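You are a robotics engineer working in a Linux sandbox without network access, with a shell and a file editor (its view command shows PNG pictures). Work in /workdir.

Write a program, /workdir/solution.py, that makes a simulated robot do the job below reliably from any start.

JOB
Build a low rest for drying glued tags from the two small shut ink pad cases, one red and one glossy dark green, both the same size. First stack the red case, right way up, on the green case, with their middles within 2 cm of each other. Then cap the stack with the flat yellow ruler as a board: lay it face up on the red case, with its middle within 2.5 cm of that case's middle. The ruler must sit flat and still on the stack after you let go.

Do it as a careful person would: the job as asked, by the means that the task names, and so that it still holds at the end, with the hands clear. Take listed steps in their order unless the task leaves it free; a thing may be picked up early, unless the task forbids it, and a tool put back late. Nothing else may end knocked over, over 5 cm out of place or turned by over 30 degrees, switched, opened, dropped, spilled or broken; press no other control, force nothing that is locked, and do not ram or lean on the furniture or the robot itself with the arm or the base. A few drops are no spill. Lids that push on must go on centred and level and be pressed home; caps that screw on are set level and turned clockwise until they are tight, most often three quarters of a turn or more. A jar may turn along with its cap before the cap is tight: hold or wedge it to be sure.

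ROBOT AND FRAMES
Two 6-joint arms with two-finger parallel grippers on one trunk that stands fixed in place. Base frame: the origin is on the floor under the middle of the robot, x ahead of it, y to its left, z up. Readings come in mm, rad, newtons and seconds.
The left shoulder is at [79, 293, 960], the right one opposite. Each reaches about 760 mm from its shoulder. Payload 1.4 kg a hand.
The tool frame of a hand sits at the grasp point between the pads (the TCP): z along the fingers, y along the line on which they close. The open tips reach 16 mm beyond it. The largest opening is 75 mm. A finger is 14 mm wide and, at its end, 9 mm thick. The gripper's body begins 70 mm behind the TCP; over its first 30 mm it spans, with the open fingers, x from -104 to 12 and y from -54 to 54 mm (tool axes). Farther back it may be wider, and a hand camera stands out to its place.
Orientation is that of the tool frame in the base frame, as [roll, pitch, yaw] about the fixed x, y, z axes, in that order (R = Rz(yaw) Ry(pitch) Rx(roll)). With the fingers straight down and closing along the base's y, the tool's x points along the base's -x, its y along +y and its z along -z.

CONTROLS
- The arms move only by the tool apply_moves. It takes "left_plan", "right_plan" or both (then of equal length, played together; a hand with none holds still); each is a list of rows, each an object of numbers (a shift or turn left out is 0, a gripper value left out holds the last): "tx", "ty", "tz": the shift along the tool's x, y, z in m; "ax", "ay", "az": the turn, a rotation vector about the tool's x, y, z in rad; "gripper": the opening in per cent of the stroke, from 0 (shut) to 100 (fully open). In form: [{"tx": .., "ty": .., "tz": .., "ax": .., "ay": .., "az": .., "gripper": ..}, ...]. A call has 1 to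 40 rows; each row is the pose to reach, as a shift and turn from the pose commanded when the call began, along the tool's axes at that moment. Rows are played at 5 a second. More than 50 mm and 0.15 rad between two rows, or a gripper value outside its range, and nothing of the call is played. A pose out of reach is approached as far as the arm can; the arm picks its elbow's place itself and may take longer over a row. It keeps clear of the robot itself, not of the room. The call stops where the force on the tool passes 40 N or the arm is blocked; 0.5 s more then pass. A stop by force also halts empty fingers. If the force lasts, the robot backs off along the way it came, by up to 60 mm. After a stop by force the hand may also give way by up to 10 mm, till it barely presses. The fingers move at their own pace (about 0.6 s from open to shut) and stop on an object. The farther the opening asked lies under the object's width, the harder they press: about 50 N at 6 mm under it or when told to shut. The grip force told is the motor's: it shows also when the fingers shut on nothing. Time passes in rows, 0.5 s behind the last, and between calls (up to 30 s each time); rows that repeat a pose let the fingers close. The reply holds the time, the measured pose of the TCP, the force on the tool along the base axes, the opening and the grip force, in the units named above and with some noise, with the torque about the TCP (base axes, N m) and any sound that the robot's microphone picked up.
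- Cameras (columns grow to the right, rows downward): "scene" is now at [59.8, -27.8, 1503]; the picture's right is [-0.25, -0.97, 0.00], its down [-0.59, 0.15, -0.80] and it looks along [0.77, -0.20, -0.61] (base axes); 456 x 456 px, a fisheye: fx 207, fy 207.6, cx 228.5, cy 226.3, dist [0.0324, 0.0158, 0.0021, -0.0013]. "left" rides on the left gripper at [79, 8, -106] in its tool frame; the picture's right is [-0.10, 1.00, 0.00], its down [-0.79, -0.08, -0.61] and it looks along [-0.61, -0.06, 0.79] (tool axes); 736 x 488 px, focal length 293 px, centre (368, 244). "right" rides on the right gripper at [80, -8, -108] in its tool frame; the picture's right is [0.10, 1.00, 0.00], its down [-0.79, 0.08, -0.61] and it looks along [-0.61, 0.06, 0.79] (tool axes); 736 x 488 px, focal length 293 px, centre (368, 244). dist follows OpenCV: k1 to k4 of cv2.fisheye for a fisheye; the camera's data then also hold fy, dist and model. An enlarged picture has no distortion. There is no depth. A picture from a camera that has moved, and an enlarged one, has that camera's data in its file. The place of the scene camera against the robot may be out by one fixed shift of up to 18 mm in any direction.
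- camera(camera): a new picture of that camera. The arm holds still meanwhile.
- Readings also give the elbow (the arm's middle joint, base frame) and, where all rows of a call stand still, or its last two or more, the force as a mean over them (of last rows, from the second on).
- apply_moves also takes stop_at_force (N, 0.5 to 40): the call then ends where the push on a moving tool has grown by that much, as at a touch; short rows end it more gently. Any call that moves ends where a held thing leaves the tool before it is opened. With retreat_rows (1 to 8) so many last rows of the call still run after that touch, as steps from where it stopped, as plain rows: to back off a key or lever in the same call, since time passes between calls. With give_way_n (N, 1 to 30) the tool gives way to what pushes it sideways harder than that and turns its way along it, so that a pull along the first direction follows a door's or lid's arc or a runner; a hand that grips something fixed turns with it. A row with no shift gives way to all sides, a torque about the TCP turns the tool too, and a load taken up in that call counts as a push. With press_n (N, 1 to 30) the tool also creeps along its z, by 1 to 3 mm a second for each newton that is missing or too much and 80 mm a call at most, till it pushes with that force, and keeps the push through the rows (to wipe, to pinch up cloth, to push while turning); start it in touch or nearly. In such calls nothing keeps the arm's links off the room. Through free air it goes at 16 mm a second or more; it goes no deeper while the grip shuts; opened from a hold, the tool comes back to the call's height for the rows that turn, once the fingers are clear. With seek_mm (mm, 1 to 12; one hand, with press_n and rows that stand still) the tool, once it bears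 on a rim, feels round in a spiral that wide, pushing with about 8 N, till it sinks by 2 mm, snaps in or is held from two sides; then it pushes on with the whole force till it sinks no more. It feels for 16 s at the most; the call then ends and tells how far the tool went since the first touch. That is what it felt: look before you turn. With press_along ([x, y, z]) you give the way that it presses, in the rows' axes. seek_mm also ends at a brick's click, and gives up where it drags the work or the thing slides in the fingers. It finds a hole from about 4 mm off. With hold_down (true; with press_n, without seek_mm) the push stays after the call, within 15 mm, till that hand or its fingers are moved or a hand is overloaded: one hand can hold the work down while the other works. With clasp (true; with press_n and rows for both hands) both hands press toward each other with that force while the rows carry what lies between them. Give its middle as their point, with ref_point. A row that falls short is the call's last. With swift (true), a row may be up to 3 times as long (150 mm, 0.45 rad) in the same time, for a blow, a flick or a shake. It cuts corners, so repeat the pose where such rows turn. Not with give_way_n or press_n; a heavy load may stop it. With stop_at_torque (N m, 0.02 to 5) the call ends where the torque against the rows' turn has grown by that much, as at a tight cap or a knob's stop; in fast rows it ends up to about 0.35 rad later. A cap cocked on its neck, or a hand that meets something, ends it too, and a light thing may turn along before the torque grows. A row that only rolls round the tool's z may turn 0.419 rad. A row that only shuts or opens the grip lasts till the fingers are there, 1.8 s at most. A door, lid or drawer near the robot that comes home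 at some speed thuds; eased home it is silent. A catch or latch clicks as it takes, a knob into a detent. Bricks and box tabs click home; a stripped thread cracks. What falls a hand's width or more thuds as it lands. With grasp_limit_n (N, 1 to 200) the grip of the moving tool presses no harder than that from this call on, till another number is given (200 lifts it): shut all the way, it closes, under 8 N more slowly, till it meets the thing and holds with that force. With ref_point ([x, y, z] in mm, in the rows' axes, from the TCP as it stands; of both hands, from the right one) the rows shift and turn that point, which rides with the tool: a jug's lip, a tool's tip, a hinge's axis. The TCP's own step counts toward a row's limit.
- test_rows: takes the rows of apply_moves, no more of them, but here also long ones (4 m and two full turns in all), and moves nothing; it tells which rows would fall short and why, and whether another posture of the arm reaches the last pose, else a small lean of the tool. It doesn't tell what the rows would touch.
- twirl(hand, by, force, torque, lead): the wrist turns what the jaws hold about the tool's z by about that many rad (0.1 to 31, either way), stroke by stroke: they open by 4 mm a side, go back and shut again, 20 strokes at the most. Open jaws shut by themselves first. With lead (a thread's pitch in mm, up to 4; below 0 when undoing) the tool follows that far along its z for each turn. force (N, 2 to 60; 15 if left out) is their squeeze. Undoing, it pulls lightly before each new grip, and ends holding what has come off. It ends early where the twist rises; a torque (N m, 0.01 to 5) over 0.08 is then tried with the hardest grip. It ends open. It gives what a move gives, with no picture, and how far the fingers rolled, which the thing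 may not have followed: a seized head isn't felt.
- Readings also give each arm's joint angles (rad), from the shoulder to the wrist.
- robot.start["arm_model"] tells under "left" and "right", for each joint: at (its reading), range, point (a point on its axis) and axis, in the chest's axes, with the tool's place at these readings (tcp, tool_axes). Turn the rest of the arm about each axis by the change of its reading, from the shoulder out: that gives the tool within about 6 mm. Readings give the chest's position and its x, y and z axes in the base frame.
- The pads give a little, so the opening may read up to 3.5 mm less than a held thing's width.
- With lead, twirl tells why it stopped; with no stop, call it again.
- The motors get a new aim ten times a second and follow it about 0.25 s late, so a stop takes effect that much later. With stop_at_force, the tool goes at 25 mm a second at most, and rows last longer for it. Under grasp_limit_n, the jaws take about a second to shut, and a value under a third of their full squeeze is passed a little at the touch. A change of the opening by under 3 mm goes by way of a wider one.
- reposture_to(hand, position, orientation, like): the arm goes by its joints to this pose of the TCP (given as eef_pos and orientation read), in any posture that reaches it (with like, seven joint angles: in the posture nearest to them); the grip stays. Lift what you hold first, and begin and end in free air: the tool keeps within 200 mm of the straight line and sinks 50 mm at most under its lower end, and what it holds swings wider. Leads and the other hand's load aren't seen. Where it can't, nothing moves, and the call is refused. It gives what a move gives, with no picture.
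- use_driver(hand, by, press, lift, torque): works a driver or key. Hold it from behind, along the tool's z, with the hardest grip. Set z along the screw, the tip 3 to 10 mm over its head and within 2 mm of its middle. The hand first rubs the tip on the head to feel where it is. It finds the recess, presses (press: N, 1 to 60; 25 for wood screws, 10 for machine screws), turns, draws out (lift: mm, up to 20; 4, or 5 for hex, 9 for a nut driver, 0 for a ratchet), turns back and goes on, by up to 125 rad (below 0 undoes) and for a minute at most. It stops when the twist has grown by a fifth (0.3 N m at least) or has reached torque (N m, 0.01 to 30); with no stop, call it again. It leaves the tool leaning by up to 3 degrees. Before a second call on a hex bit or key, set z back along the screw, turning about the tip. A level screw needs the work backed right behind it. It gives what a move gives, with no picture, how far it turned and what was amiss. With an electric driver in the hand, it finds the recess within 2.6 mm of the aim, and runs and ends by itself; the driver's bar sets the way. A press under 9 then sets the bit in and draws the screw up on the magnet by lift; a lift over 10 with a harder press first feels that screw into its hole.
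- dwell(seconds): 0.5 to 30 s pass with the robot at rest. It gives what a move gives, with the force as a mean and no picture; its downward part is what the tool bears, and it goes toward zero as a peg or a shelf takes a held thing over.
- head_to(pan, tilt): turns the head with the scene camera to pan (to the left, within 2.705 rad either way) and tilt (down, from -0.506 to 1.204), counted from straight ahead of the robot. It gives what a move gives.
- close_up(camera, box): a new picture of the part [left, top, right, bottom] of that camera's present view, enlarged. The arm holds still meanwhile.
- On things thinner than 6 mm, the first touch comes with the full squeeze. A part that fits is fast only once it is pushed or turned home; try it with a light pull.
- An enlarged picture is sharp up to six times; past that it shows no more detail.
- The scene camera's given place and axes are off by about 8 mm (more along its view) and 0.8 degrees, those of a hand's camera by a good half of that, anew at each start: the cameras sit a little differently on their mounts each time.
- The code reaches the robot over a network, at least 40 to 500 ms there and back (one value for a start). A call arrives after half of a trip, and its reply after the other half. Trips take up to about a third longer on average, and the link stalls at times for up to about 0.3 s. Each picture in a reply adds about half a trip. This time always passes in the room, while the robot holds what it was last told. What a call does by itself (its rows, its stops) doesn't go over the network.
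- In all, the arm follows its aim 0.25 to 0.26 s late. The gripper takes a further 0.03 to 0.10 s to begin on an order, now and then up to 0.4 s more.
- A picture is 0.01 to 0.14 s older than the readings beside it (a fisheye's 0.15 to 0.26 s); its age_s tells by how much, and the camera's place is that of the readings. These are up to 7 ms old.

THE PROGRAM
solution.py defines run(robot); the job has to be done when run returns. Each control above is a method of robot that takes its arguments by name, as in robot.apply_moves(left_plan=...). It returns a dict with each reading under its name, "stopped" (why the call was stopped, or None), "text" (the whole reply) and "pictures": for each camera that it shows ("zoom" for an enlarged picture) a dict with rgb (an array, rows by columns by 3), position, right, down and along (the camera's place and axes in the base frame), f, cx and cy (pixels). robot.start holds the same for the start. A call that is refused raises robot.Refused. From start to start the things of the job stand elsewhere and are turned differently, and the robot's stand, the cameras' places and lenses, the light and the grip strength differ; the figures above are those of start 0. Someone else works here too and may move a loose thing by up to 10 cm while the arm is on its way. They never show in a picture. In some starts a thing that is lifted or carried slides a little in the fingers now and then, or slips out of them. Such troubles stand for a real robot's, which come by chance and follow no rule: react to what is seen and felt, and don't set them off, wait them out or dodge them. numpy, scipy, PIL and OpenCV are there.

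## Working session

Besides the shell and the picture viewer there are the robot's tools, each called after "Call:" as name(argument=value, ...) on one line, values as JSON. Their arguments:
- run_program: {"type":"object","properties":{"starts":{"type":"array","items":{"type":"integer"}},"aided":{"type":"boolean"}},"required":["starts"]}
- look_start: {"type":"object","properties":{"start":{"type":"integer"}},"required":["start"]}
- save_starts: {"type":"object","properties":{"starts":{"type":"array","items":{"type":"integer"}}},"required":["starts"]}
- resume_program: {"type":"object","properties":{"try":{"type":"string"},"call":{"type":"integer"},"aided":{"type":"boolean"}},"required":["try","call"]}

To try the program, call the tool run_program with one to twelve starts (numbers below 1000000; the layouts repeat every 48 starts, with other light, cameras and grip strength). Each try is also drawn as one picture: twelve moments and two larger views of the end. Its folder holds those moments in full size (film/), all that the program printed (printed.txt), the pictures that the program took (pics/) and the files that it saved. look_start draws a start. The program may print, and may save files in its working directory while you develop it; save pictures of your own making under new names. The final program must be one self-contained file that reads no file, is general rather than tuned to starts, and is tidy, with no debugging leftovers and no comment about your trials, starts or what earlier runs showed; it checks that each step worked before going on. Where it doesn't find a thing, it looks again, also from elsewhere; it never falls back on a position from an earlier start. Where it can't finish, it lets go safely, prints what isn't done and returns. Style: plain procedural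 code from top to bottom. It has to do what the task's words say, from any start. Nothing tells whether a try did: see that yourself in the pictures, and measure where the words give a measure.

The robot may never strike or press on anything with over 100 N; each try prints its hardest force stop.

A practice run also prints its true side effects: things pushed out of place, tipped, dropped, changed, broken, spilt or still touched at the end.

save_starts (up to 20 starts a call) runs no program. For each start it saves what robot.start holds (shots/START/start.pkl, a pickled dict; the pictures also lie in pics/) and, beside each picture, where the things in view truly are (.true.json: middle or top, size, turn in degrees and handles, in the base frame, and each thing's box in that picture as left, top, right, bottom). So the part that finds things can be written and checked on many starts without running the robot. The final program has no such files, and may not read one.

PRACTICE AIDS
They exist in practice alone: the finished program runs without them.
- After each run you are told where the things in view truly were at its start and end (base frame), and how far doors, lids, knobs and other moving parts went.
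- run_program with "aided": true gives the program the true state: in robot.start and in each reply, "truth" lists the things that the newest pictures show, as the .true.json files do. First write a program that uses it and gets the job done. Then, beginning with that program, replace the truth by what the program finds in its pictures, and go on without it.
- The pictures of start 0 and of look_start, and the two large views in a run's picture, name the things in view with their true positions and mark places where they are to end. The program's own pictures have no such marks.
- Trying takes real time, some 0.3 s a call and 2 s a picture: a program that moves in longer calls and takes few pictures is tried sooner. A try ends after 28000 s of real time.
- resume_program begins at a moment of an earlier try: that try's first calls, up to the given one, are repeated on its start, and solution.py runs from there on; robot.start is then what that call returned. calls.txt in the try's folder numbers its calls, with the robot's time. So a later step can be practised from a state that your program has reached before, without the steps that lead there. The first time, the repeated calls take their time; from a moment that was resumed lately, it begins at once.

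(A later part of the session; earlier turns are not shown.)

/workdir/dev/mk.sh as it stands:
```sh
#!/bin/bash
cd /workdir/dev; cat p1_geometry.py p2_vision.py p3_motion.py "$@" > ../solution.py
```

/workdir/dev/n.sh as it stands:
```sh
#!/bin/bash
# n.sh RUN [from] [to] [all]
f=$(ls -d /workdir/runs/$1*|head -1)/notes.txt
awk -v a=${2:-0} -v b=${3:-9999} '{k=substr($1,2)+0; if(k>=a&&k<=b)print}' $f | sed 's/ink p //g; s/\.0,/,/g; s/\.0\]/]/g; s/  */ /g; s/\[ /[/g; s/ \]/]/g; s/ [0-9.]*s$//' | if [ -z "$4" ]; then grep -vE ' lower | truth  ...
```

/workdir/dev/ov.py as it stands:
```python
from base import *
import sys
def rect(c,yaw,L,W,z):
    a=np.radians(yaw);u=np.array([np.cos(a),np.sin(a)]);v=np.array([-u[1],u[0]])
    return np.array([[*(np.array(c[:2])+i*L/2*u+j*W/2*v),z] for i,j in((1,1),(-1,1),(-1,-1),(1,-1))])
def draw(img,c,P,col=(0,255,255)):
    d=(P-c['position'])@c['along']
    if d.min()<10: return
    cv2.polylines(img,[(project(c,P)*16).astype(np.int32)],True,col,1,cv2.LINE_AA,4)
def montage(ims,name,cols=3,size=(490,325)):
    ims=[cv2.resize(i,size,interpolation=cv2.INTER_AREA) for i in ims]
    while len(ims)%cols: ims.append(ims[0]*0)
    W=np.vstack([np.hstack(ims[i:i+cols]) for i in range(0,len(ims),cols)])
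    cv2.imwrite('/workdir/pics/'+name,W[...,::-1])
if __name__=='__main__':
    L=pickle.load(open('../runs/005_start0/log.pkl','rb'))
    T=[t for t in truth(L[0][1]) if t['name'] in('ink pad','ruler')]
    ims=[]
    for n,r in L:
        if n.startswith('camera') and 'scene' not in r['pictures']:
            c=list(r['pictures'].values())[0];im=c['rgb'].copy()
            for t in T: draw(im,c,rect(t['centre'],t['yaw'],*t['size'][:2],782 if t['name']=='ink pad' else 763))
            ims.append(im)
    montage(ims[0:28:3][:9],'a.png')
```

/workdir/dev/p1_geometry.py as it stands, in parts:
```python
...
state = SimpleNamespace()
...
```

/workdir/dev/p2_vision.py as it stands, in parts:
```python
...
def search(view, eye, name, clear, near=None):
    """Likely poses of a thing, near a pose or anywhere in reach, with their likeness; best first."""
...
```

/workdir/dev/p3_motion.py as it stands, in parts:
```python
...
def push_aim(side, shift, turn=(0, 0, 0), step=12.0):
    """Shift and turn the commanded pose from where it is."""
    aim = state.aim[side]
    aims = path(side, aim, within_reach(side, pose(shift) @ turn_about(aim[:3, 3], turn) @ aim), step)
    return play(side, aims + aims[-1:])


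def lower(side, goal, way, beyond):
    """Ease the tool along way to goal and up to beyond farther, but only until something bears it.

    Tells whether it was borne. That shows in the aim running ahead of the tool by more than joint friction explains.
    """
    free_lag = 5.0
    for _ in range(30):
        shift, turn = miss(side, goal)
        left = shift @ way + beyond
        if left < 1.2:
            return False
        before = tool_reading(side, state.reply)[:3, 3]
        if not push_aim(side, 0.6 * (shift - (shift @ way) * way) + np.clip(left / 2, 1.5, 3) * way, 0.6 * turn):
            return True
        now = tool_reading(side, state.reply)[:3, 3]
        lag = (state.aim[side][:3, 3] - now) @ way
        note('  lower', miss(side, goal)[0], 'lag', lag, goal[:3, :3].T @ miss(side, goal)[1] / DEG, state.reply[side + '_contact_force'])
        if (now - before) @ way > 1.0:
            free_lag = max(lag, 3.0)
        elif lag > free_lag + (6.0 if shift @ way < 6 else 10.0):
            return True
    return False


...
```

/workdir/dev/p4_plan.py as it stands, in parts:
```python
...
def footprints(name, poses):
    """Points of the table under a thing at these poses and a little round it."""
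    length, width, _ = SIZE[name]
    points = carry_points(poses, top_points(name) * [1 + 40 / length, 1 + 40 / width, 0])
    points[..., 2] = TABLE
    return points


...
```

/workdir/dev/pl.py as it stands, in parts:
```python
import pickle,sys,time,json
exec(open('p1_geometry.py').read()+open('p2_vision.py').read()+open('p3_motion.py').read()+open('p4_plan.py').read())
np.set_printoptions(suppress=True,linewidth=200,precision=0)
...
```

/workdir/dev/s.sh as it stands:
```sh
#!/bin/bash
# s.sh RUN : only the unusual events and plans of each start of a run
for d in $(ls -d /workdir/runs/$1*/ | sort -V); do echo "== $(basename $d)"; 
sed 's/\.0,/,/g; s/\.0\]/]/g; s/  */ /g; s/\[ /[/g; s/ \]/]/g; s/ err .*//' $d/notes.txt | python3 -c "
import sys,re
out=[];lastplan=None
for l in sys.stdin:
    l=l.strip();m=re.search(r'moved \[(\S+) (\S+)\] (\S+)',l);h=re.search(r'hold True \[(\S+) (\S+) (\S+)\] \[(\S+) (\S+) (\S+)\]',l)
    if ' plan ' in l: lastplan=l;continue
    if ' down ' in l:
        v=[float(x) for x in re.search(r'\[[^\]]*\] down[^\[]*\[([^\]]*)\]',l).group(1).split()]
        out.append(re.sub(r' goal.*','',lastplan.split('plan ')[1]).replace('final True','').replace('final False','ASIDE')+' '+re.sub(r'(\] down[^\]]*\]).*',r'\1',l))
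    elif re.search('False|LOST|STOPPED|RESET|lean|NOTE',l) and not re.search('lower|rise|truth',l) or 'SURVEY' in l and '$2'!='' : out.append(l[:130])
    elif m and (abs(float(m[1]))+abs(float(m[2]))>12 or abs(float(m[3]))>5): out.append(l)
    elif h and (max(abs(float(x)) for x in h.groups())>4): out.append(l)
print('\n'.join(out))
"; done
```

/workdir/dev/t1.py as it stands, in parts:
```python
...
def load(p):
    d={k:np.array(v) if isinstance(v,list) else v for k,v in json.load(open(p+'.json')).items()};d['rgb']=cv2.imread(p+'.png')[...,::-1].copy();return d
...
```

```bash
cd /workdir/dev; ./s.sh 016 1; grep -E 'face|truth' ../runs/016_start6/notes.txt | sed 's/ink p [^|]*| //g' | awk '{printf "%s; ", $0} END {print ""}' | sed 's/\.0,/,/g; s/  */ /g' | cut -c1-2500
```

```text
== 016_start6
[8] SURVEY [] gaps [119.7, 277.3]
right cost 0.3 tilt 35 back 0  [21] down False True [0.3 0.8 -0.2]
right cost 0.0 tilt 35 back 0  [42] down True [-3.2 -0.1 -0.3]
[57] SURVEY [] gaps [2.5, 272.9]
right cost 0.0 tilt 20 back 0 ASIDE [76] down True True [0. -1.3 0.3]
[83] NOTE handover 1.95 [449.8 -164.3 820.1] [392.4 -87.4 813.5]
[103] SURVEY [] gaps [2.7, 147.3]
right cost 0.0 tilt 10 back 0 ASIDE [122] down True True [-2.1 2.5 -0.2]
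[129] NOTE handover 0.43 [377.9 149.4 820.5] [289.9 187.8 813.5]
[148] SURVEY [] gaps [2.6, 355.6]
left cost 1.6 tilt 47 back 36  [162] down True True [-0.1 0.7 0.1]
[163] STOPPED stopped in row 1 (left hand): the force on the tool passed its limit at 40 N (the readings are from after the stop);
[163] AIM RESET 31.88
[163] LOST 46.80
[174] SURVEY [] gaps [2.5, 352.9]
[187] STOPPED stopped in row 2 (left hand): the force on the tool passed its limit at 43 N (the readings are from after the stop);
[187] AIM RESET 40.37
left cost 1.5 tilt 47 back 36  [188] down True True [1.7 -0.2 -0.6]
left cost 0.1 tilt 48 back 38  [206] down False [0.5 -1.7 0.2]
[220] SURVEY [] gaps [2.6, 4.8]
[6] face scene 0.21176377 1.00; [10] truth ruler [422, 71, 761.0] 54.0 0; [12] truth ruler [422, 71, 761.0] 54.0 0; [14] truth ruler [422, 71, 761.0] 54.0 0; [21] truth ruler [422, 71, 761.0] 54.0 0; [23] truth ruler [422, 71, 761.0] 54.0 0; [28] truth ruler [422, 71, 761.0] 54.0 0; [30] truth ruler [422, 71, 761.0] 54.0 0; [32] truth ruler [422, 71, 761.0] 54.0 0; [44] truth ruler [422, 71, 761.0] 54.0 0; [51] truth ruler [422, 71, 761.0] 54.0 0; [56] face scene 0.21451563 1.00; [59] truth ruler [422, 71, 761.0] 54.0 0; [59] face left 0.16993909 1.00; [62] truth ruler [422, 71, 761.0] 54.0 0; [62] face right 0.13254112 1.00; [64] truth ruler [422, 71, 761.0] 54.0 0; [64] face right 0.15132381 0.73; [76] truth ruler [422, 71, 761.0] 54.0 0; [76] face right 0.16097271 0.77; [78] truth ruler [422, 72, 762.0] 54.0 0; [83] truth ruler [423, 74, 831.0] 54.0 0; [103] face scene 0.013232241 1.00; [105] truth ruler [482, -153, 761.0] -52.0 180; [105] face left 0.008468916 0.58; [108] truth ruler [482, -153, 761.0] -52.0 180; [108] face right 0.009349139 0.60; [110] truth ruler [482, -153, 761.0] -52.0 180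; [110] face right 0.020948816 0.51; [122] truth ruler [482, -153, 761.0] -52.0 180; [124] truth ruler [480, -155, 761.0] -52.0 180; [129] truth ruler [482, -154, 831.0] -52.0 180; [147] face scene 0.1901359 1.00; [150] truth ruler [398, 163, 761.0] -17.0 0; [150] face left 0.09773366 0.71; [152] truth ruler [398, 163, 761.0] -17.0 0; [152] face left 0.0937365 0.86; [162] truth ruler [398, 163, 761.0] -17.0 0; [162] face left 0.119734645 0.59; [173] face scene 0.18895799 1.00; [176] truth ruler [401, 161, 761.0] -17.0 0; [176] face left 0.1101931 0.76; [178] truth ruler [401, 161, 761.0] -17.0 0; [178] face left 0.10279839 0.87; [188] truth ruler [401, 161, 761.0] -17.0 0; [188] face left 0.0989943 0.65; [190] truth ruler [401, 161, 762.0] -17.0 0; [195] truth ruler [401, 160, 830.0] -17.0 0; [197] truth ruler [565, -156, 832.0] -34.0 1; [199] truth ruler [619, -114, 824.0] -38.0 0; [208] truth ruler [618, -110, 802.0] -39.0 0; [215] truth ruler [619, -110, 801.0] -39.0 0; [215] face left 0.0946353 0.59; [220] face scene 0.15247202 0.92; 
```

View /workdir/runs/016_start6/film.png

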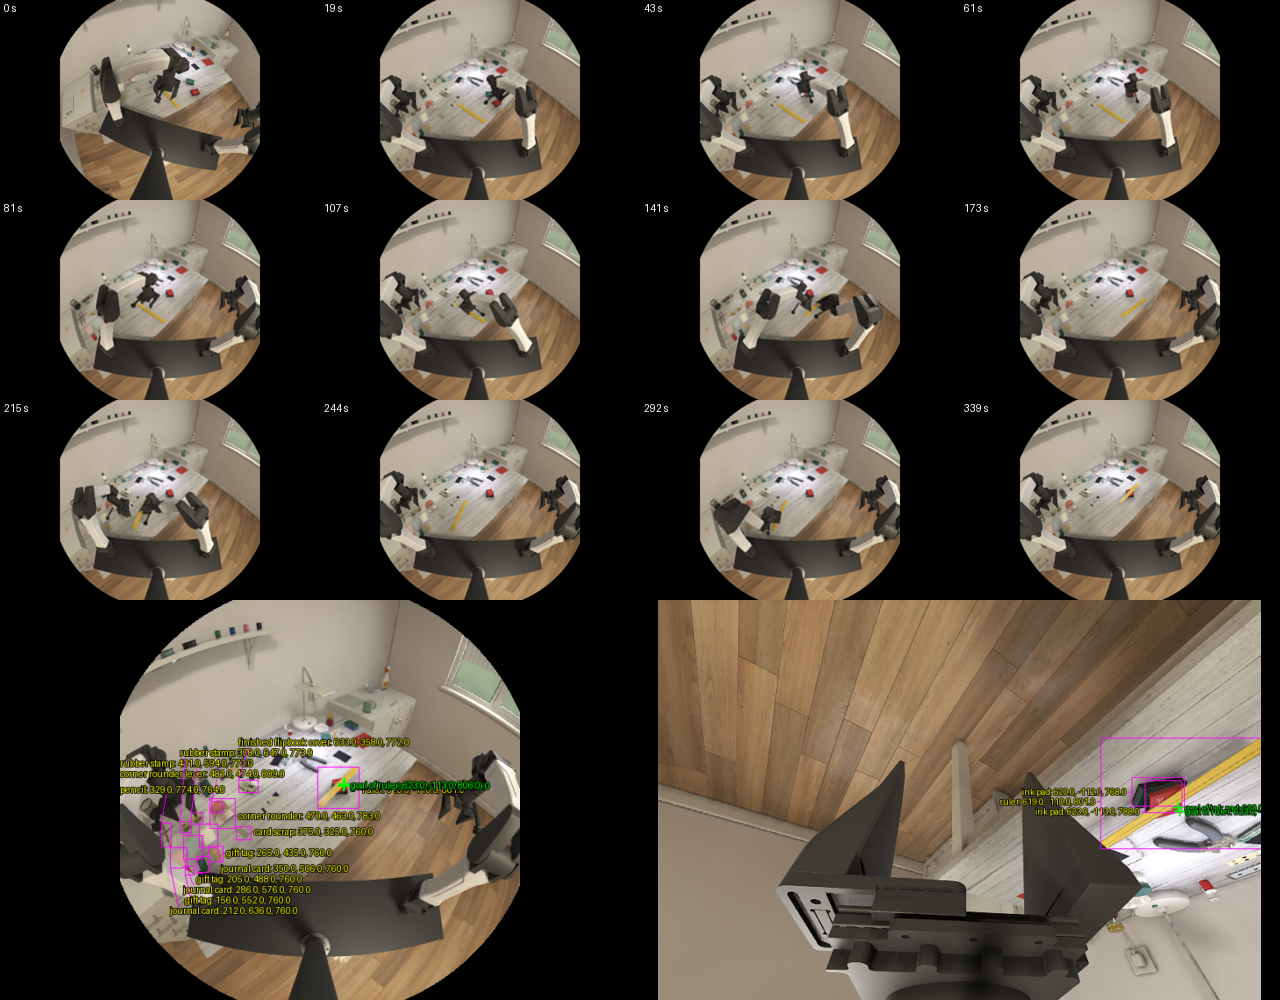

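```bash
cd /workdir/dev; cat > low.py <<'E'
import sys,re,glob
for d in [d for a in sys.argv[1:] for d in sorted(glob.glob(f'../runs/{a}*'))]:
    cur=[]
    for l in open(d+'/notes.txt'):
        m=re.search(r'lower \[([^\]]*)\] lag (\S+) \[[^\]]*\] \[([^\]]*)\]',l)
        if m: cur.append('%.0f/%.0f/%.0f'%(-float(m[1].split()[2]),float(m[2]),float(m[3].split(',')[2])))
        elif ' down ' in l or 'STOPPED' in l:
            print(d[8:],l.split()[0],l.split()[2][:1],' '.join(cur));cur=[]
E
python low.py 016 015_start2 015_start5
```

```text
016_start6 [21] F 16/5/0 10/3/1 8/3/1 4/2/0 1/1/1
016_start6 [42] T 20/4/0 13/-0/0 13/3/1 12/5/1 10/6/2 5/4/1 2/4/0 1/6/1 1/9/1 0/11/3
016_start6 [76] T 18/7/2 16/8/1 12/7/1 10/8/1 8/9/2 5/9/2 1/8/1 0/10/5 -0/13/4 -0/16/5
016_start6 [122] T 15/4/1 14/6/1 10/5/0 8/5/1 6/7/2 3/7/2 -0/7/2 -0/10/3 -1/12/4 -1/15/6
016_start6 [162] T 12/1/2 9/1/3 6/2/2 4/2/3 2/3/6 2/6/6 1/8/17 1/11/21
016_start6 [163] s 
016_start6 [187] s 13/2/2 9/1/3 7/2/3 3/1/1 2/3/7 1/5/15 0/8/22
016_start6 [188] T 
016_start6 [206] F 20/5/1 19/7/2 15/5/1 9/3/2 5/2/1 2/1/1 -0/0/1
015_start2 [23] F 17/6/0 14/6/1 10/5/2 9/7/2 8/9/2 2/6/0 -1/5/0
015_start2 [43] T 16/2/0 15/4/-0 12/4/-0 10/5/0 3/1/0 1/1/-0 1/4/1 0/7/3 -0/10/3
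015_start2 [74] T 18/7/1 14/6/1 11/6/1 9/7/1 5/6/2 3/7/1 -0/7/1 -1/9/3 -1/12/4 -1/15/6
015_start2 [93] F 10/-5/-1 10/-2/-0 10/1/0 8/3/1 6/3/1 2/2/1 1/3/0 0/4/1
015_start5 [34] F 21/10/1 16/8/0 12/8/2 8/6/0 7/8/2 5/9/2 3/9/1 1/9/2
015_start5 [54] T 9/-5/-1 10/-1/-1 7/-1/0 5/0/1 4/2/1 1/2/2 0/5/2 0/7/2 0/10/3
015_start5 [84] T 16/5/1 15/7/1 10/5/1 9/7/2 7/8/3 3/7/1 1/8/2 1/11/3 1/14/4 1/17/6
015_start5 [94] s 
015_start5 [126] T 18/7/3 15/7/2 12/7/1 11/9/2 7/8/1 4/8/2 3/10/3 3/13/3 3/16/4
015_start5 [144] F 18/3/-1 16/5/-0 12/4/-2 11/6/1 7/4/1 4/5/1 1/4/0
015_start5 [176] F 19/8/1 14/6/-0 11/6/0 9/7/2 6/7/1 4/8/2 2/8/1 -2/7/2 -5/7/1
```

```bash
cd /workdir/dev; python - <<'E'
def rep(a,b):
    global s
    assert s.count(a)==1,(s.count(a),a)
    s=s.replace(a,b)
s=open('p3_motion.py').read()
rep('''    Tells whether it was borne. That shows in the aim running ahead of the tool by more than joint friction explains.
    """
    free_lag = 5.0
''','''    Tells whether it was borne. That shows in the force or, where the arm is soft, in the aim running
    ahead of the tool by more than joint friction explains.
    """
    free_lag, free_force = 5.0, state.reply[side + "_contact_force"] @ way
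''')
rep('''        if (now - before) @ way > 1.0:
''','''        if free_force - state.reply[side + "_contact_force"] @ way > 10:
            push_aim(side, -2.5 * way)
            return True
        if (now - before) @ way > 1.0:
''')
open('p3_motion.py','w').write(s)
s=open('p4_plan.py').read()
rep("[1 + 40 / length, 1 + 40 / width, 0])","[1 + 40 / length, 1 + 70 / width, 0])")
open('p4_plan.py','w').write(s)
E
cat > fin.py <<'E'
# true final state of each start of a run, from the last truth in its log
import pickle,sys,glob,numpy as np,re
for d in [d for a in sys.argv[1:] for d in sorted(glob.glob(f'../runs/{a}*'),key=lambda s:int(s.split('start')[1]))]:
    L=pickle.load(open(d+'/log.pkl','rb'));last={};fz=0
    for l in L:
        r=l[2]
        for s in('left','right'):
            if s+'_contact_force' in r: fz=max(fz,np.linalg.norm(r[s+'_contact_force']))
        if 'truth' in r:
            T=r['truth'];T=T['things'] if isinstance(T,dict) else T
            p=[t for t in T if t['name']=='ink pad']
            if len(p)==2: last['pads']=sorted(p,key=lambda t:t['centre'][2])
            for t in T:
                if t['name']=='ruler': last['ruler']=t
    if not last: print(d[8:],'maxF %.0f'%fz);continue
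    g,r=last['pads'];u=last['ruler'];gap=lambda a,b:np.hypot(*(np.array(a['centre'])-b['centre'])[:2])
    ok=gap(g,r)<20 and gap(r,u)<25 and r['centre'][2]==788 and u['centre'][2] in(801,802) and u['tilt']<2 and r['tilt']<2
    print(d[8:],'OK ' if ok else 'BAD','red %.0f z%.0f t%s'%(gap(g,r),r['centre'][2],r['tilt']),'ruler %.0f z%.0f t%s'%(gap(r,u),u['centre'][2],u['tilt']),'maxF %.0f'%fz,len(L))
E
python fin.py 015 016; ./mk.sh p4_plan.py p5_job.py dbg.py
```

```text
015_start2 OK  red 3 z788 t0 ruler 4 z801 t0 maxF 9 108
015_start3 OK  red 4 z788 t0 ruler 4 z801 t0 maxF 19 253
015_start5 BAD red 2 z788 t0 ruler 9 z801 t180 maxF 15 188
016_start6 OK  red 3 z788 t0 ruler 5 z801 t0 maxF 27 221
```

Call:
run_program(starts=[0,4,8,15,21,30], aided=true)

```text
start 0: the program ran to its end; ended at 255 s after 160 calls; force stops 0; side effects: none; picture: runs/017_start0/film.png
truly, at the start (base frame, mm): ink pad middle [483.0, 45.0, 768.0], turned -40.0 degrees; ink pad middle [704.0, -59.0, 768.0], turned 44.0 degrees; ruler middle [530.0, 107.0, 761.0], turned 136.0 degrees; red ink pad lid middle [482.0, 43.0, 778.0], turned to -0.0 degrees (shut 0.0, open 150.0); card scrap middle [445.0, 325.0, 760.0], turned -31.0 degrees; black card strip middle [564.0, 246.0, 760.0]; gift tag middle [336.0, 435.0, 760.0], turned 53.0 degrees; patterned paper strip middle [637.0, 210.0, 761.0]; gift tag middle [276.0, 488.0, 760.0], turned 40.0 degrees; corner rounder lever middle [552.0, 474.0, 809.0], turned to -0.0 degrees (shut 0.0, open 16.0); journal card middle [421.0, 506.0, 760.0], turned -49.0 degrees; corner rounder middle [541.0, 463.0, 783.0], turned -45.0 degrees; white chenille tie middle [663.0, 348.0, 763.0]; white chenille tie middle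 [690.0, 358.0, 777.0]; green ink pad lid middle [706.0, -61.0, 778.0], turned to -0.0 degrees (shut 0.0, open 150.0); finished flipbook cover middle [703.0, 358.0, 772.0], turned to -0.0 degrees (shut 0.0, open 160.0)
truly, at the end (base frame, mm): ink pad middle [711.0, -57.0, 788.0], turned 20.0 degrees; ink pad middle [704.0, -60.0, 768.0], turned 44.0 degrees; ruler middle [720.0, -60.0, 801.0], turned 150.0 degrees; gift tag middle [276.0, 488.0, 760.0], turned 40.0 degrees; gift tag middle [336.0, 435.0, 760.0], turned 53.0 degrees; gift tag middle [226.0, 552.0, 760.0], turned 57.0 degrees; journal card middle [357.0, 576.0, 760.0], turned -40.0 degrees; journal card middle [421.0, 506.0, 760.0], turned -49.0 degrees; journal card middle [283.0, 636.0, 760.0], turned -52.0 degrees; card scrap middle [445.0, 325.0, 760.0], turned -31.0 degrees; corner rounder lever middle [552.0, 474.0, 809.0], turned to -0.0 degrees (shut 0.0, open 16.0); rubber stamp middle [449.0, 647.0, 773.0], turned -50.0 degrees; rubber stamp middle [502.0, 594.0, 773.0], turned -41.0 degrees; corner rounder middle [541.0, 463.0, 783.0], turned -45.0 degrees; pencil middle [368.0, 792.0, 764.0], turned 43.0 degrees
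truly, parts that move: red ink pad lid turns from 0 (shut) to 150 (open) degrees: -0 at the start, -0 to -0 on the way, -0 at the end; corner rounder lever turns from 0 (shut) to 16 (open) degrees: -0 at the start, -0 to -0 on the way, -0 at the end; green ink pad lid turns from 0 (shut) to 150 (open) degrees: -0 at the start, -0 to -0 on the way, -0 at the end; finished flipbook cover turns from 0 (shut) to 160 (open) degrees: -0 at the start, -0 to -0 on the way, -0 at the end; finished flipbook flap turns from -8 (shut) to 150 (open) degrees: -0 at the start, -0 to -0 on the way, -0 at the end; punch pliers handle turns from 0 (shut) to 19 (open) degrees: -0 at the start, -0 to -0 on the way, -0 at the end; white flipbook page turns from 0 (shut) to 125 (open) degrees: -0 at the start, -0 to -0 on the way, -0 at the end; brown flipbook page turns from 0 (shut) to 125 (open) degrees: -0 at the start, -0 to -0 on the way, -0 at the end
The red case lies on the green one, and the ruler on top.

start 4: the program ran to its end; ended at 243 s after 156 calls; force stops 0; side effects: none; picture: runs/017_start4/film.png
truly, at the start (base frame, mm): ink pad middle [598.0, -129.0, 768.0], turned -126.0 degrees; ink pad middle [689.0, 5.0, 768.0], turned -28.0 degrees; ruler middle [462.0, 217.0, 761.0], turned -139.0 degrees; card scrap middle [481.0, 361.0, 760.0], turned -31.0 degrees; gift tag middle [371.0, 470.0, 760.0], turned 53.0 degrees; red ink pad lid middle [596.0, -128.0, 778.0], turned to -0.0 degrees (shut 0.0, open 150.0); patterned paper strip middle [672.0, 245.0, 761.0]; green ink pad lid middle [688.0, 3.0, 778.0], turned to -0.0 degrees (shut 0.0, open 150.0)
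truly, at the end (base frame, mm): ink pad middle [718.0, 20.0, 788.0], turned 160.0 degrees; ink pad middle [715.0, 21.0, 768.0], turned -58.0 degrees; ruler middle [720.0, 21.0, 801.0], turned 156.0 degrees; gift tag middle [371.0, 470.0, 760.0], turned 53.0 degrees; gift tag middle [311.0, 523.0, 760.0], turned 40.0 degrees; gift tag middle [261.0, 587.0, 760.0], turned 57.0 degrees; journal card middle [456.0, 541.0, 760.0], turned -49.0 degrees; card scrap middle [481.0, 361.0, 760.0], turned -31.0 degrees; journal card middle [392.0, 612.0, 760.0], turned -40.0 degrees; journal card middle [318.0, 672.0, 760.0], turned -52.0 degrees; corner rounder lever middle [587.0, 510.0, 809.0], turned to -0.0 degrees (shut 0.0, open 16.0); corner rounder middle [576.0, 499.0, 783.0], turned -45.0 degrees; rubber stamp middle [537.0, 630.0, 773.0], turned -41.0 degrees; rubber stamp middle [484.0, 683.0, 773.0], turned -50.0 degrees
truly, parts that move: red ink pad lid turns from 0 (shut) to 150 (open) degrees: -0 at the start, -0 to 35.4 on the way, -0 at the end; green ink pad lid turns from 0 (shut) to 150 (open) degrees: -0 at the start, -0 to -0 on the way, -0 at the end; corner rounder lever turns from 0 (shut) to 16 (open) degrees: -0 at the start, -0 to -0 on the way, -0 at the end; corner rounder punch slides from 0 (shut) to 7 (open) mm: -0 at the start, -0 to -0 on the way, -0 at the end; punch pliers handle turns from 0 (shut) to 19 (open) degrees: -0 at the start, -0 to -0 on the way, -0 at the end; closure flap turns from 0 (shut) to 178 (open) degrees: 163 at the start, 163 to 163 on the way, 163 at the end; finished flipbook cover turns from 0 (shut) to 160 (open) degrees: -0 at the start, -0 to -0 on the way, -0 at the end; brown flipbook page turns from 0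 (shut) to 125 (open) degrees: -0 at the start, -0 to -0 on the way, -0 at the end
The red case lies on the green one, and the ruler on top.

start 8: the program ran to its end; ended at 204 s after 158 calls; force stops 0; side effects: none; picture: runs/017_start8/film.png
truly, at the start (base frame, mm): ink pad middle [498.0, -153.0, 768.0], turned 143.0 degrees; ink pad middle [730.0, -188.0, 768.0], turned -149.0 degrees; ruler middle [529.0, 82.0, 761.0], turned 132.0 degrees; card scrap middle [445.0, 325.0, 760.0], turned -31.0 degrees; red ink pad lid middle [499.0, -151.0, 778.0], turned to -0.0 degrees (shut 0.0, open 150.0); black card strip middle [564.0, 246.0, 760.0]; patterned paper strip middle [637.0, 210.0, 761.0]; gift tag middle [336.0, 435.0, 760.0], turned 53.0 degrees; journal card middle [421.0, 506.0, 760.0], turned -49.0 degrees
truly, at the end (base frame, mm): ink pad middle [733.0, -189.0, 788.0], turned -169.0 degrees; ink pad middle [730.0, -188.0, 768.0], turned -149.0 degrees; ruler middle [736.0, -192.0, 801.0], turned 12.0 degrees; gift tag middle [336.0, 435.0, 760.0], turned 53.0 degrees; gift tag middle [276.0, 488.0, 760.0], turned 40.0 degrees; gift tag middle [226.0, 552.0, 760.0], turned 57.0 degrees; journal card middle [421.0, 506.0, 760.0], turned -49.0 degrees; journal card middle [357.0, 576.0, 760.0], turned -40.0 degrees; card scrap middle [445.0, 325.0, 760.0], turned -31.0 degrees; journal card middle [283.0, 636.0, 760.0], turned -52.0 degrees; corner rounder lever middle [552.0, 474.0, 809.0], turned to -0.0 degrees (shut 0.0, open 16.0); corner rounder middle [541.0, 463.0, 783.0], turned -45.0 degrees; rubber stamp middle [502.0, 594.0, 773.0], turned -41.0 degrees; rubber stamp middle [449.0, 647.0, 773.0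], turned -50.0 degrees; pencil middle [400.0, 774.0, 764.0], turned 47.0 degrees; pencil middle [368.0, 792.0, 764.0], turned 43.0 degrees
truly, parts that move: red ink pad lid turns from 0 (shut) to 150 (open) degrees: -0 at the start, -0 to -0 on the way, -0 at the end; corner rounder lever turns from 0 (shut) to 16 (open) degrees: -0 at the start, -0 to -0 on the way, -0 at the end; corner rounder punch slides from 0 (shut) to 7 (open) mm: -0 at the start, -0 to -0 on the way, -0 at the end; green ink pad lid turns from 0 (shut) to 150 (open) degrees: -0 at the start, -0 to -0 on the way, -0 at the end; punch pliers handle turns from 0 (shut) to 19 (open) degrees: -0 at the start, -0 to -0 on the way, -0 at the end; finished flipbook cover turns from 0 (shut) to 160 (open) degrees: -0 at the start, -0 to -0 on the way, -0 at the end; finished flipbook flap turns from -8 (shut) to 150 (open) degrees: -0 at the start, -0 to -0 on the way, -0 at the end; closure flap turns from 0 (shut) to 178 (open) degrees: 163 at the start, 163 to 163 on the way, 163 at the end
The red case lies on the green one, and the ruler on top.

start 15: the program ran to its end; ended at 171 s after 146 calls; force stops 0; side effects: none; picture: runs/017_start15/film.png
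truly, at the start (base frame, mm): ink pad middle [583.0, -20.0, 768.0], turned 40.0 degrees; ink pad middle [671.0, 43.0, 768.0], turned 179.0 degrees; ruler middle [383.0, 203.0, 761.0], turned 128.0 degrees; card scrap middle [445.0, 396.0, 760.0], turned -31.0 degrees; black card strip middle [564.0, 317.0, 760.0]; red ink pad lid middle [584.0, -21.0, 778.0], turned to -0.0 degrees (shut 0.0, open 150.0); gift tag middle [336.0, 506.0, 760.0], turned 53.0 degrees; patterned paper strip middle [637.0, 280.0, 761.0]; gift tag middle [276.0, 559.0, 760.0], turned 40.0 degrees; green ink pad lid middle [671.0, 45.0, 778.0], turned to -0.0 degrees (shut 0.0, open 150.0); journal card middle [421.0, 576.0, 760.0], turned -49.0 degrees; corner rounder lever middle [552.0, 545.0, 809.0], turned to -0.0 degrees (shut 0.0, open 16.0); corner rounder middle [541.0, 534.0, 783.0], turned -45.0 degrees; white chenille tie middle [663.0, 418.0, 763.0]
truly, at the end (base frame, mm): ink pad middle [672.0, 41.0, 788.0], turned 29.0 degrees; ink pad middle [671.0, 43.0, 768.0], turned 179.0 degrees; ruler middle [680.0, 38.0, 801.0], turned 155.0 degrees; gift tag middle [336.0, 506.0, 760.0], turned 53.0 degrees; gift tag middle [276.0, 559.0, 760.0], turned 40.0 degrees; card scrap middle [445.0, 396.0, 760.0], turned -31.0 degrees; journal card middle [421.0, 576.0, 760.0], turned -49.0 degrees; gift tag middle [226.0, 622.0, 760.0], turned 57.0 degrees; journal card middle [357.0, 647.0, 760.0], turned -40.0 degrees; corner rounder lever middle [552.0, 545.0, 809.0], turned to -0.0 degrees (shut 0.0, open 16.0); corner rounder middle [541.0, 534.0, 783.0], turned -45.0 degrees; journal card middle [283.0, 707.0, 760.0], turned -52.0 degrees; rubber stamp middle [449.0, 718.0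, 773.0], turned -50.0 degrees; patterned paper strip middle [637.0, 280.0, 761.0]
truly, parts that move: red ink pad lid turns from 0 (shut) to 150 (open) degrees: -0 at the start, -0 to -0 on the way, -0 at the end; green ink pad lid turns from 0 (shut) to 150 (open) degrees: -0 at the start, -0 to -0 on the way, -0 at the end; corner rounder lever turns from 0 (shut) to 16 (open) degrees: -0 at the start, -0 to -0 on the way, -0 at the end; corner rounder punch slides from 0 (shut) to 7 (open) mm: -0 at the start, -0 to -0 on the way, -0 at the end; punch pliers handle turns from 0 (shut) to 19 (open) degrees: -0 at the start, -0 to -0 on the way, -0 at the end; finished flipbook cover turns from 0 (shut) to 160 (open) degrees: -0 at the start, -0 to -0 on the way, -0 at the end; closure flap turns from 0 (shut) to 178 (open) degrees: 163 at the start, 163 to 163 on the way, 163 at the end; finished flipbook flap turns from -8 (shut) to 150 (open) degrees: -0 at the start, -0 to -0 on the way, -0 at the end
The red case lies on the green one, and the ruler on top.

start 21: the program ran to its end; ended at 361 s after 236 calls; force stops 0; side effects: none; picture: runs/017_start21/film.png
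truly, at the start (base frame, mm): ink pad middle [611.0, 57.0, 768.0], turned -67.0 degrees; ink pad middle [709.0, -119.0, 768.0], turned 155.0 degrees; ruler middle [498.0, 154.0, 761.0], turned -139.0 degrees; card scrap middle [445.0, 396.0, 760.0], turned -31.0 degrees; black card strip middle [564.0, 317.0, 760.0]; red ink pad lid middle [609.0, 56.0, 778.0], turned to -0.0 degrees (shut 0.0, open 150.0); gift tag middle [336.0, 506.0, 760.0], turned 53.0 degrees; patterned paper strip middle [637.0, 281.0, 761.0]
truly, at the end (base frame, mm): ink pad middle [713.0, -121.0, 788.0], turned 14.0 degrees; ink pad middle [709.0, -119.0, 768.0], turned 155.0 degrees; ruler middle [718.0, -122.0, 801.0], turned -166.0 degrees; gift tag middle [336.0, 506.0, 760.0], turned 53.0 degrees; gift tag middle [276.0, 559.0, 760.0], turned 40.0 degrees; card scrap middle [445.0, 396.0, 760.0], turned -31.0 degrees; gift tag middle [226.0, 622.0, 760.0], turned 57.0 degrees; journal card middle [420.0, 576.0, 760.0], turned -49.0 degrees; journal card middle [357.0, 647.0, 760.0], turned -40.0 degrees; corner rounder lever middle [552.0, 545.0, 809.0], turned to -0.0 degrees (shut 0.0, open 16.0); journal card middle [283.0, 707.0, 760.0], turned -52.0 degrees; corner rounder middle [541.0, 534.0, 783.0], turned -45.0 degrees; rubber stamp middle [449.0, 718.0, 773.0], turned -50.0 degrees; black card strip middle [564.0, 317.0, 760.0]
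truly, parts that move: red ink pad lid turns from 0 (shut) to 150 (open) degrees: -0 at the start, -0 to -0 on the way, -0 at the end; corner rounder lever turns from 0 (shut) to 16 (open) degrees: -0 at the start, -0 to -0 on the way, -0 at the end; corner rounder punch slides from 0 (shut) to 7 (open) mm: -0 at the start, -0 to -0 on the way, -0 at the end; green ink pad lid turns from 0 (shut) to 150 (open) degrees: -0 at the start, -0 to -0 on the way, -0 at the end; punch pliers handle turns from 0 (shut) to 19 (open) degrees: -0 at the start, -0 to -0 on the way, -0 at the end; finished flipbook cover turns from 0 (shut) to 160 (open) degrees: -0 at the start, -0 to -0 on the way, -0 at the end; finished flipbook flap turns from -8 (shut) to 150 (open) degrees: -0 at the start, -0 to -0 on the way, -0 at the end; closure flap turns from 0 (shut) to 178 (open) degrees: 163 at the start, 163 to 163 on the way, 163 at the end
The red case lies on the green one, and the ruler on top.

start 30: the program ran to its end; ended at 201 s after 159 calls; force stops 0; side effects: none; picture: runs/017_start30/film.png
truly, at the start (base frame, mm): ink pad middle [474.0, 117.0, 768.0], turned 7.0 degrees; ink pad middle [741.0, -83.0, 768.0], turned -107.0 degrees; ruler middle [523.0, 170.0, 761.0], turned -45.0 degrees; gift tag middle [336.0, 506.0, 760.0], turned 53.0 degrees; gift tag middle [276.0, 559.0, 760.0], turned 40.0 degrees; gift tag middle [226.0, 622.0, 760.0], turned 57.0 degrees; journal card middle [420.0, 576.0, 760.0], turned -49.0 degrees; journal card middle [357.0, 647.0, 760.0], turned -40.0 degrees; card scrap middle [445.0, 396.0, 760.0], turned -31.0 degrees; journal card middle [283.0, 707.0, 760.0], turned -52.0 degrees; corner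 rounder lever middle [552.0, 545.0, 809.0], turned to -0.0 degrees (shut 0.0, open 16.0); red ink pad lid middle [475.0, 115.0, 778.0], turned to -0.0 degrees (shut 0.0, open 150.0); corner rounder middle [541.0, 534.0, 783.0], turned -45.0 degrees; rubber stamp middle [449.0, 718.0, 773.0], turned -50.0 degrees; rubber stamp middle [502.0, 665.0, 773.0], turned -41.0 degrees; black card strip middle [564.0, 317.0, 760.0]
truly, at the end (base frame, mm): ink pad middle [742.0, -83.0, 788.0], turned 19.0 degrees; ink pad middle [741.0, -83.0, 768.0], turned -107.0 degrees; ruler middle [750.0, -88.0, 801.0], turned -162.0 degrees; gift tag middle [336.0, 506.0, 760.0], turned 53.0 degrees; gift tag middle [276.0, 559.0, 760.0], turned 40.0 degrees; card scrap middle [445.0, 396.0, 760.0], turned -31.0 degrees; journal card middle [420.0, 576.0, 760.0], turned -49.0 degrees; gift tag middle [226.0, 622.0, 760.0], turned 57.0 degrees; journal card middle [357.0, 647.0, 760.0], turned -40.0 degrees; corner rounder lever middle [552.0, 545.0, 809.0], turned to -0.0 degrees (shut 0.0, open 16.0); journal card middle [283.0, 707.0, 760.0], turned -52.0 degrees; corner rounder middle [541.0, 534.0, 783.0], turned -45.0 degrees; rubber stamp middle [449.0, 718.0, 773.0], turned -50.0 degrees
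truly, parts that move: corner rounder lever turns from 0 (shut) to 16 (open) degrees: -0 at the start, -0 to -0 on the way, -0 at the end; red ink pad lid turns from 0 (shut) to 150 (open) degrees: -0 at the start, -0 to -0 on the way, -0 at the end; green ink pad lid turns from 0 (shut) to 150 (open) degrees: -0 at the start, -0 to -0 on the way, -0 at the end; corner rounder punch slides from 0 (shut) to 7 (open) mm: -0 at the start, -0 to -0 on the way, -0 at the end; punch pliers handle turns from 0 (shut) to 19 (open) degrees: -0 at the start, -0 to -0 on the way, -0 at the end; finished flipbook cover turns from 0 (shut) to 160 (open) degrees: -0 at the start, -0 to -0 on the way, -0 at the end; finished flipbook flap turns from -8 (shut) to 150 (open) degrees: -0 at the start, -0 to -0 on the way, -0 at the end; closure flap turns from 0 (shut) to 178 (open) degrees: 163 at the start, 163 to 163 on the way, 163 at the end
The red case lies on the green one, and the ruler on top.
```

```bash
cd /workdir/dev; python fin.py 017; ./s.sh 017 1
```

```text
017_start0 OK  red 8 z788 t0 ruler 9 z801 t0 maxF 13 161
017_start4 OK  red 3 z788 t0 ruler 2 z801 t0 maxF 12 157
017_start8 OK  red 3 z788 t0 ruler 4 z801 t0 maxF 11 159
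017_start15 OK  red 2 z788 t0 ruler 9 z801 t0 maxF 15 147
017_start21 OK  red 4 z788 t0 ruler 5 z801 t0 maxF 15 237
017_start30 OK  red 1 z788 t0 ruler 9 z801 t0 maxF 15 160
== 017_start0
[8] SURVEY [] gaps [247.7, 76.8]
left cost 6.7 tilt 20 back 0 ASIDE [25] down False True [1.9 0.1 2.3]
left cost 6.4 tilt 19 back 2 ASIDE [45] down True [0.3 -0.9 1.]
[47] hold True [-1.6 0.6 2.5] [1.3 5.5 -1.]
[59] SURVEY [] gaps [395.2, 174.4]
right cost 1.8 tilt 50 back 13  [75] down False True [-0.5 -0.1 0.9]
right cost 0.5 tilt 49 back 12  [94] down True [-5.4 -1.6 -2.4]
[108] SURVEY [] gaps [6.5, 245.4]
left cost 3.1 tilt 50 back 60  [122] down True True [-1.3 0.8 -2.6]
[124] hold False [0. -0. 0.] [0. -0. 0.]
[129] hold False [0. -0. 0.] [0. -0. 0.]
left cost 1.1 tilt 50 back 58  [146] down True [-2.6 2.5 -0.9]
[160] SURVEY [] gaps [6.2, 10.9]
== 017_start4
[8] SURVEY [] gaps [162.2, 374.7]
right cost 1.8 tilt 50 back 13  [23] down False True [0.5 1. 0.4]
[30] hold False [0. -0. 0.] [-0. -0. -0.]
[32] hold True [2.3 -1. 39.7] [-2.5 -106.6 -3.7]
[32] look right green True [698.5 42.2 760.] 115 moved [-6.9 -32.8] -37.8
right cost 10.6 tilt 49 back 13 ASIDE [42] down True [-4.2 -1.8 -9.2]
[57] SURVEY [] gaps [153.5, 214.2]
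left cost 3.1 tilt 50 back 22  [73] down False True [-0.4 0.1 -0.5]
left cost 0.8 tilt 50 back 21  [93] down True [-1.2 0.4 -0.8]
[108] SURVEY [] gaps [3.9, 323.7]
left cost 1.8 tilt 47 back 48  [123] down True True [-0.5 -0.9 -0.8]
[132] hold True [1.8 0.8 -8.7] [0. -8.9 -1.2]
[134] look left red False
left cost 0.0 tilt 56 back 47  [142] down False [-0.3 -0. -1.]
[156] SURVEY [] gaps [3.3, 2.4]
== 017_start8
[8] SURVEY [] gaps [236.1, 237.3]
right cost 1.2 tilt 47 back 9  [24] down False True [-0.9 0.5 0.]
right cost 1.0 tilt 43 back 8  [43] down True [-0.8 -0.2 -4.3]
[58] SURVEY [] gaps [2.9, 340.8]
left cost 4.0 tilt 20 back 0 ASIDE [76] down True True [-0.1 0.5 -0.4]
left cost 4.1 tilt 22 back -0 ASIDE [93] down False [0.8 -0. -0.8]
[108] SURVEY [] gaps [3, 461.7]
right cost 1.0 tilt 44 back 24  [125] down True True [-1.5 -0.6 -1.7]
[136] look right red False
right cost 0.2 tilt 44 back 24  [144] down False [-0.7 -0.3 -1.1]
[158] SURVEY [] gaps [3.6, 4.2]
== 017_start15
[8] SURVEY [] gaps [108.8, 299.9]
[12] look right red True [537.2 49.3 760.] 40 moved [5.8 60.3] 1.6
right cost 1.8 tilt 50 back 13  [26] down False True [2.9 0.5 2.]
[32] STOPPED stopped in row 4 (right hand): the held thing left the tool; the commanded pose is now the measured one
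[32] AIM RESET 105.95
[32] LOST 0.00
[43] SURVEY [] gaps [129.4, 235.6]
right cost 1.9 tilt 50 back 13  [58] down False True [-0.1 -0.6 0.]
right cost 0.1 tilt 52 back 16  [80] down True [-1.9 -1.3 -1.]
[95] SURVEY [] gaps [2.7, 331.8]
left cost 0.9 tilt 44 back 24  [111] down True True [-0.7 0.1 -2.]
left cost 0.1 tilt 46 back 23  [131] down True [-3.3 0.8 -4.2]
[146] SURVEY [] gaps [1.8, 8]
== 017_start21
[8] SURVEY [] gaps [204.1, 147.5]
[14] look left red False
[20] look left red False
[22] look left red False
[28] look scene red True [575.8 94.9 760.] 118 moved [56.5 34.] 5.0
[28] SURVEY [] gaps [265.4, 83.3]
left cost 4.9 tilt 28 back 0 ASIDE [42] down False True [0.1 -0.2 -0.4]
left cost 4.8 tilt 28 back -2 ASIDE [62] down True [-3. 0.4 0.9]
[77] SURVEY [] gaps [471.7, 139.5]
right cost 1.1 tilt 47 back 4  [92] down False True [0.1 1.4 -0.8]
[98] STOPPED stopped in row 4 (right hand): the held thing left the tool; the commanded pose is now the measured one
[98] AIM RESET 95.75
[98] LOST 0.10
[110] SURVEY [] gaps [470.2, 139.7]
right cost 1.1 tilt 47 back 4  [125] down False True [0.4 0.2 -0.1]
right cost 0.4 tilt 44 back 6  [144] down True [-2.2 0.5 -3.6]
[159] SURVEY [] gaps [4.8, 349.1]
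right cost 0.9 tilt 44 back 24  [173] down True True [-1.9 -0.7 -1.3]
[181] STOPPED stopped in row 7 (right hand): the held thing left the tool; the commanded pose is now the measured one
[181] AIM RESET 43.80
[181] LOST 0.00
[186] SURVEY [] gaps [5.1, 206.5]
right cost 0.9 tilt 44 back 24  [201] down True True [-4.1 -1.9 -1.]
[212] look right red False
right cost 0.0 tilt 48 back 19  [222] down False [-1.6 0.1 -1.1]
[236] SURVEY [] gaps [5.6, 4.2]
== 017_start30
[8] SURVEY [] gaps [334.1, 72.5]
right cost 3.4 tilt 50 back 22  [23] down False True [-0.2 0.1 -0.8]
right cost 1.4 tilt 51 back 22  [43] down True [-1.6 -1.7 -1.7]
[58] SURVEY [] gaps [0.8, 335.6]
left cost 5.0 tilt 20 back 0 ASIDE [76] down True True [-0.4 0.5 -0.3]
left cost 5.0 tilt 20 back -0 ASIDE [92] down False [0.7 0. -1.1]
[107] SURVEY [] gaps [0.9, 436.4]
right cost 2.0 tilt 50 back 48  [122] down True True [0.6 -0.1 -1.8]
[133] look right red False
right cost 0.1 tilt 51 back 47  [145] down True [-2. -0.5 -2.4]
[159] SURVEY [] gaps [1.3, 9.2]
```

```bash
cd /workdir/dev; ./n.sh 017_start4 23 52 all | grep -v ' lower ' | sed 's/ err .*//; s/| ruler[^|]*//' | cut -c1-130; python show.py 017_start4 25 30 32 34 44 51
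```

```text
[23] truth [598, -129, 768] -126.0 0 | [689, 5, 768] -28.0 0 
[23] look right red True [584.2 -116.9 760.] 54 moved [0.5 1.1] -0.0
[23] down False True [0.5 1. 0.4] [-1. 0.2 0.6]
[24] width 55.10
[25] truth [599, -130, 768] -125.0 0 | [689, 5, 768] -28.0 0 
[25] hold True [-1.5 -0.2 0.6] [0.2 -0.9 0.1]
[28] rise [3.7 1.2 -9.6] [0.3 -0.6 -0.4]
[30] truth [604, -134, 785] -126.0 29 | [689, 5, 768] -28.0 0 | red i [597, -129, 808] 29.8 
[30] hold False [0. -0. 0.] [-0. -0. -0.]
[30] plan right cost 0.7 tilt 49 back 13 final True goal [677.2 16.4 780.] 27
[32] truth [639, 56, 796] -152.0 34 | [711, 31, 768] -65.0 0 | red i [635, 65, 822] 35.4 
[32] hold True [2.3 -1. 39.7] [-2.5 -106.6 -3.7]
[32] look right green True [698.5 42.2 760.] 115 moved [-6.9 -32.8] -37.8
[32] plan right cost 10.6 tilt 49 back 13 final False goal [540. 40. 760.] 0
[34] truth [557, 24, 775] -180.0 14 | [715, 21, 768] -58.0 0 | red i [558, 28, 793] 16.4 
[34] hold True [-0.5 -0. -0.2] [-0.2 -1. -0.4]
[42] down True [-4.2 -1.8 -9.2]
[44] truth [561, 30, 768] -180.0 0 | [715, 21, 768] -58.0 0 | red i [561, 31, 779] 2.3 
[44] hold True [-1. 0.1 -0.2] [0.2 -0.5 -0.]
[49] rise [1.8 0.9 -13.6] [-0. -0.4 0.1]
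[51] truth [561, 28, 768] -179.0 0 | [715, 21, 768] -58.0 0 | red i [561, 30, 779] 2.1 
[51] look right red True [545.8 41.3 760.] -0 moved [-2. 1.4] 3.5
```

View /workdir/pics/a.png

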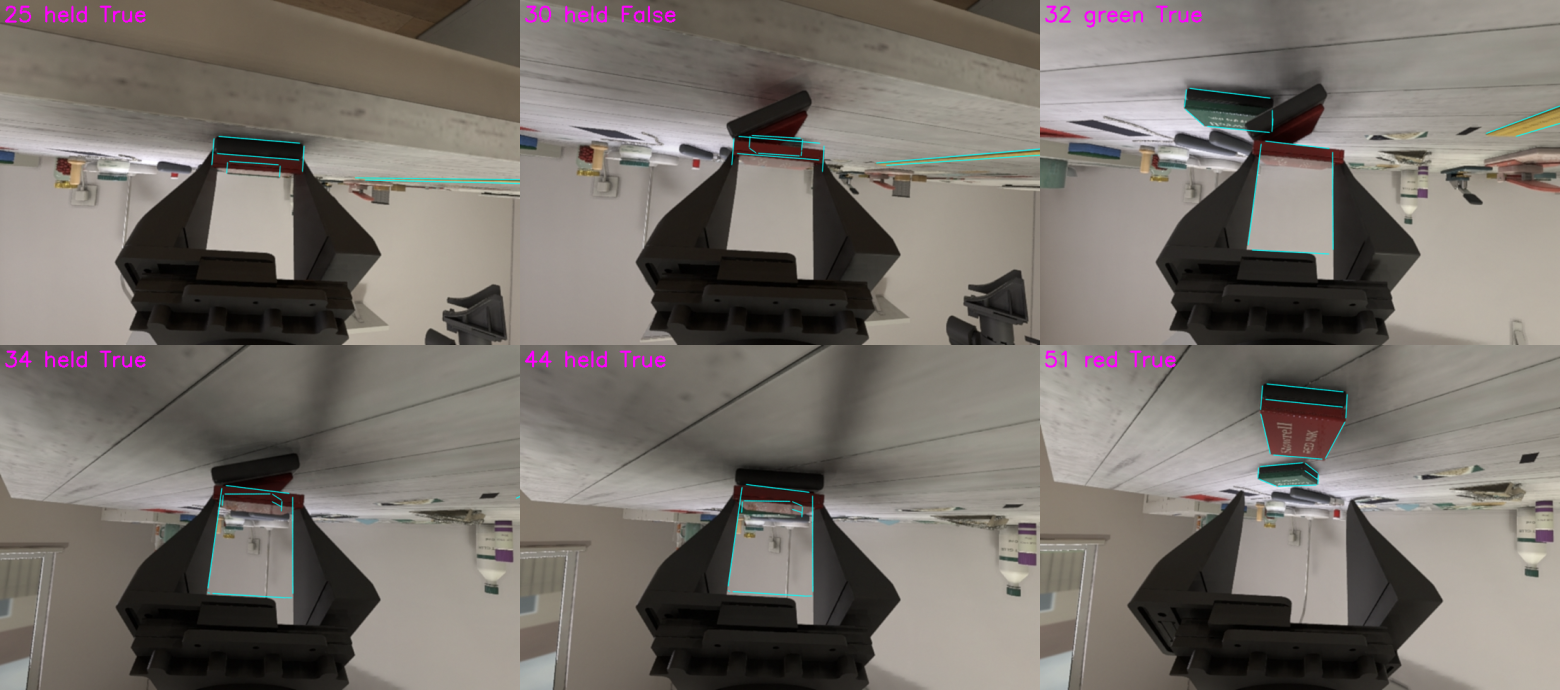

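```bash
cd /workdir/dev; python look.py 017_start0 124 held | cut -c1-200;  python show.py 017_start0 47 124 129 ; cp ../pics/a.png /tmp/1.png; python show.py 017_start21 12 14 20 22 ; cp ../pics/a.png /tmp/2.png; python - <<'E'
import cv2,numpy as np
a=[cv2.resize(cv2.imread(f'/tmp/{i}.png'),(900,597),interpolation=cv2.INTER_AREA) for i in(1,2)]
cv2.imwrite('/workdir/pics/a.png',np.hstack(a))
E
./n.sh 017_start0 33 54 all | grep -v ' lower ' | sed 's/ err .*//; s/| ruler[^|]*//' | cut -c1-130;
```

```text
fit [] [0. 0. 0.]
   ruler [-21.2   0.   68.7] 179.8 0 2 like 0.14 merit 0.00 0 rim:no rim:no rim:-
held False
[35] truth [357, 121, 790] 31.0 1 | [704, -59, 768] 44.0 0 
[35] hold True [0.3 0. 0.1] [0.1 0.2 -0.1]
[45] down True [0.3 -0.9 1.]
[47] truth [355, 123, 768] 30.0 0 | [704, -59, 768] 44.0 0 
[47] hold True [-1.6 0.6 2.5] [1.3 5.5 -1.]
[52] rise [0.9 -0.5 -13.7] [-0.4 0.2 0.1]
[54] truth [357, 122, 768] 31.0 0 | [704, -59, 768] 44.0 0 
[54] look left red True [382.7 122. 760.] -150 moved [-1.4 -0.2] 1.5
```

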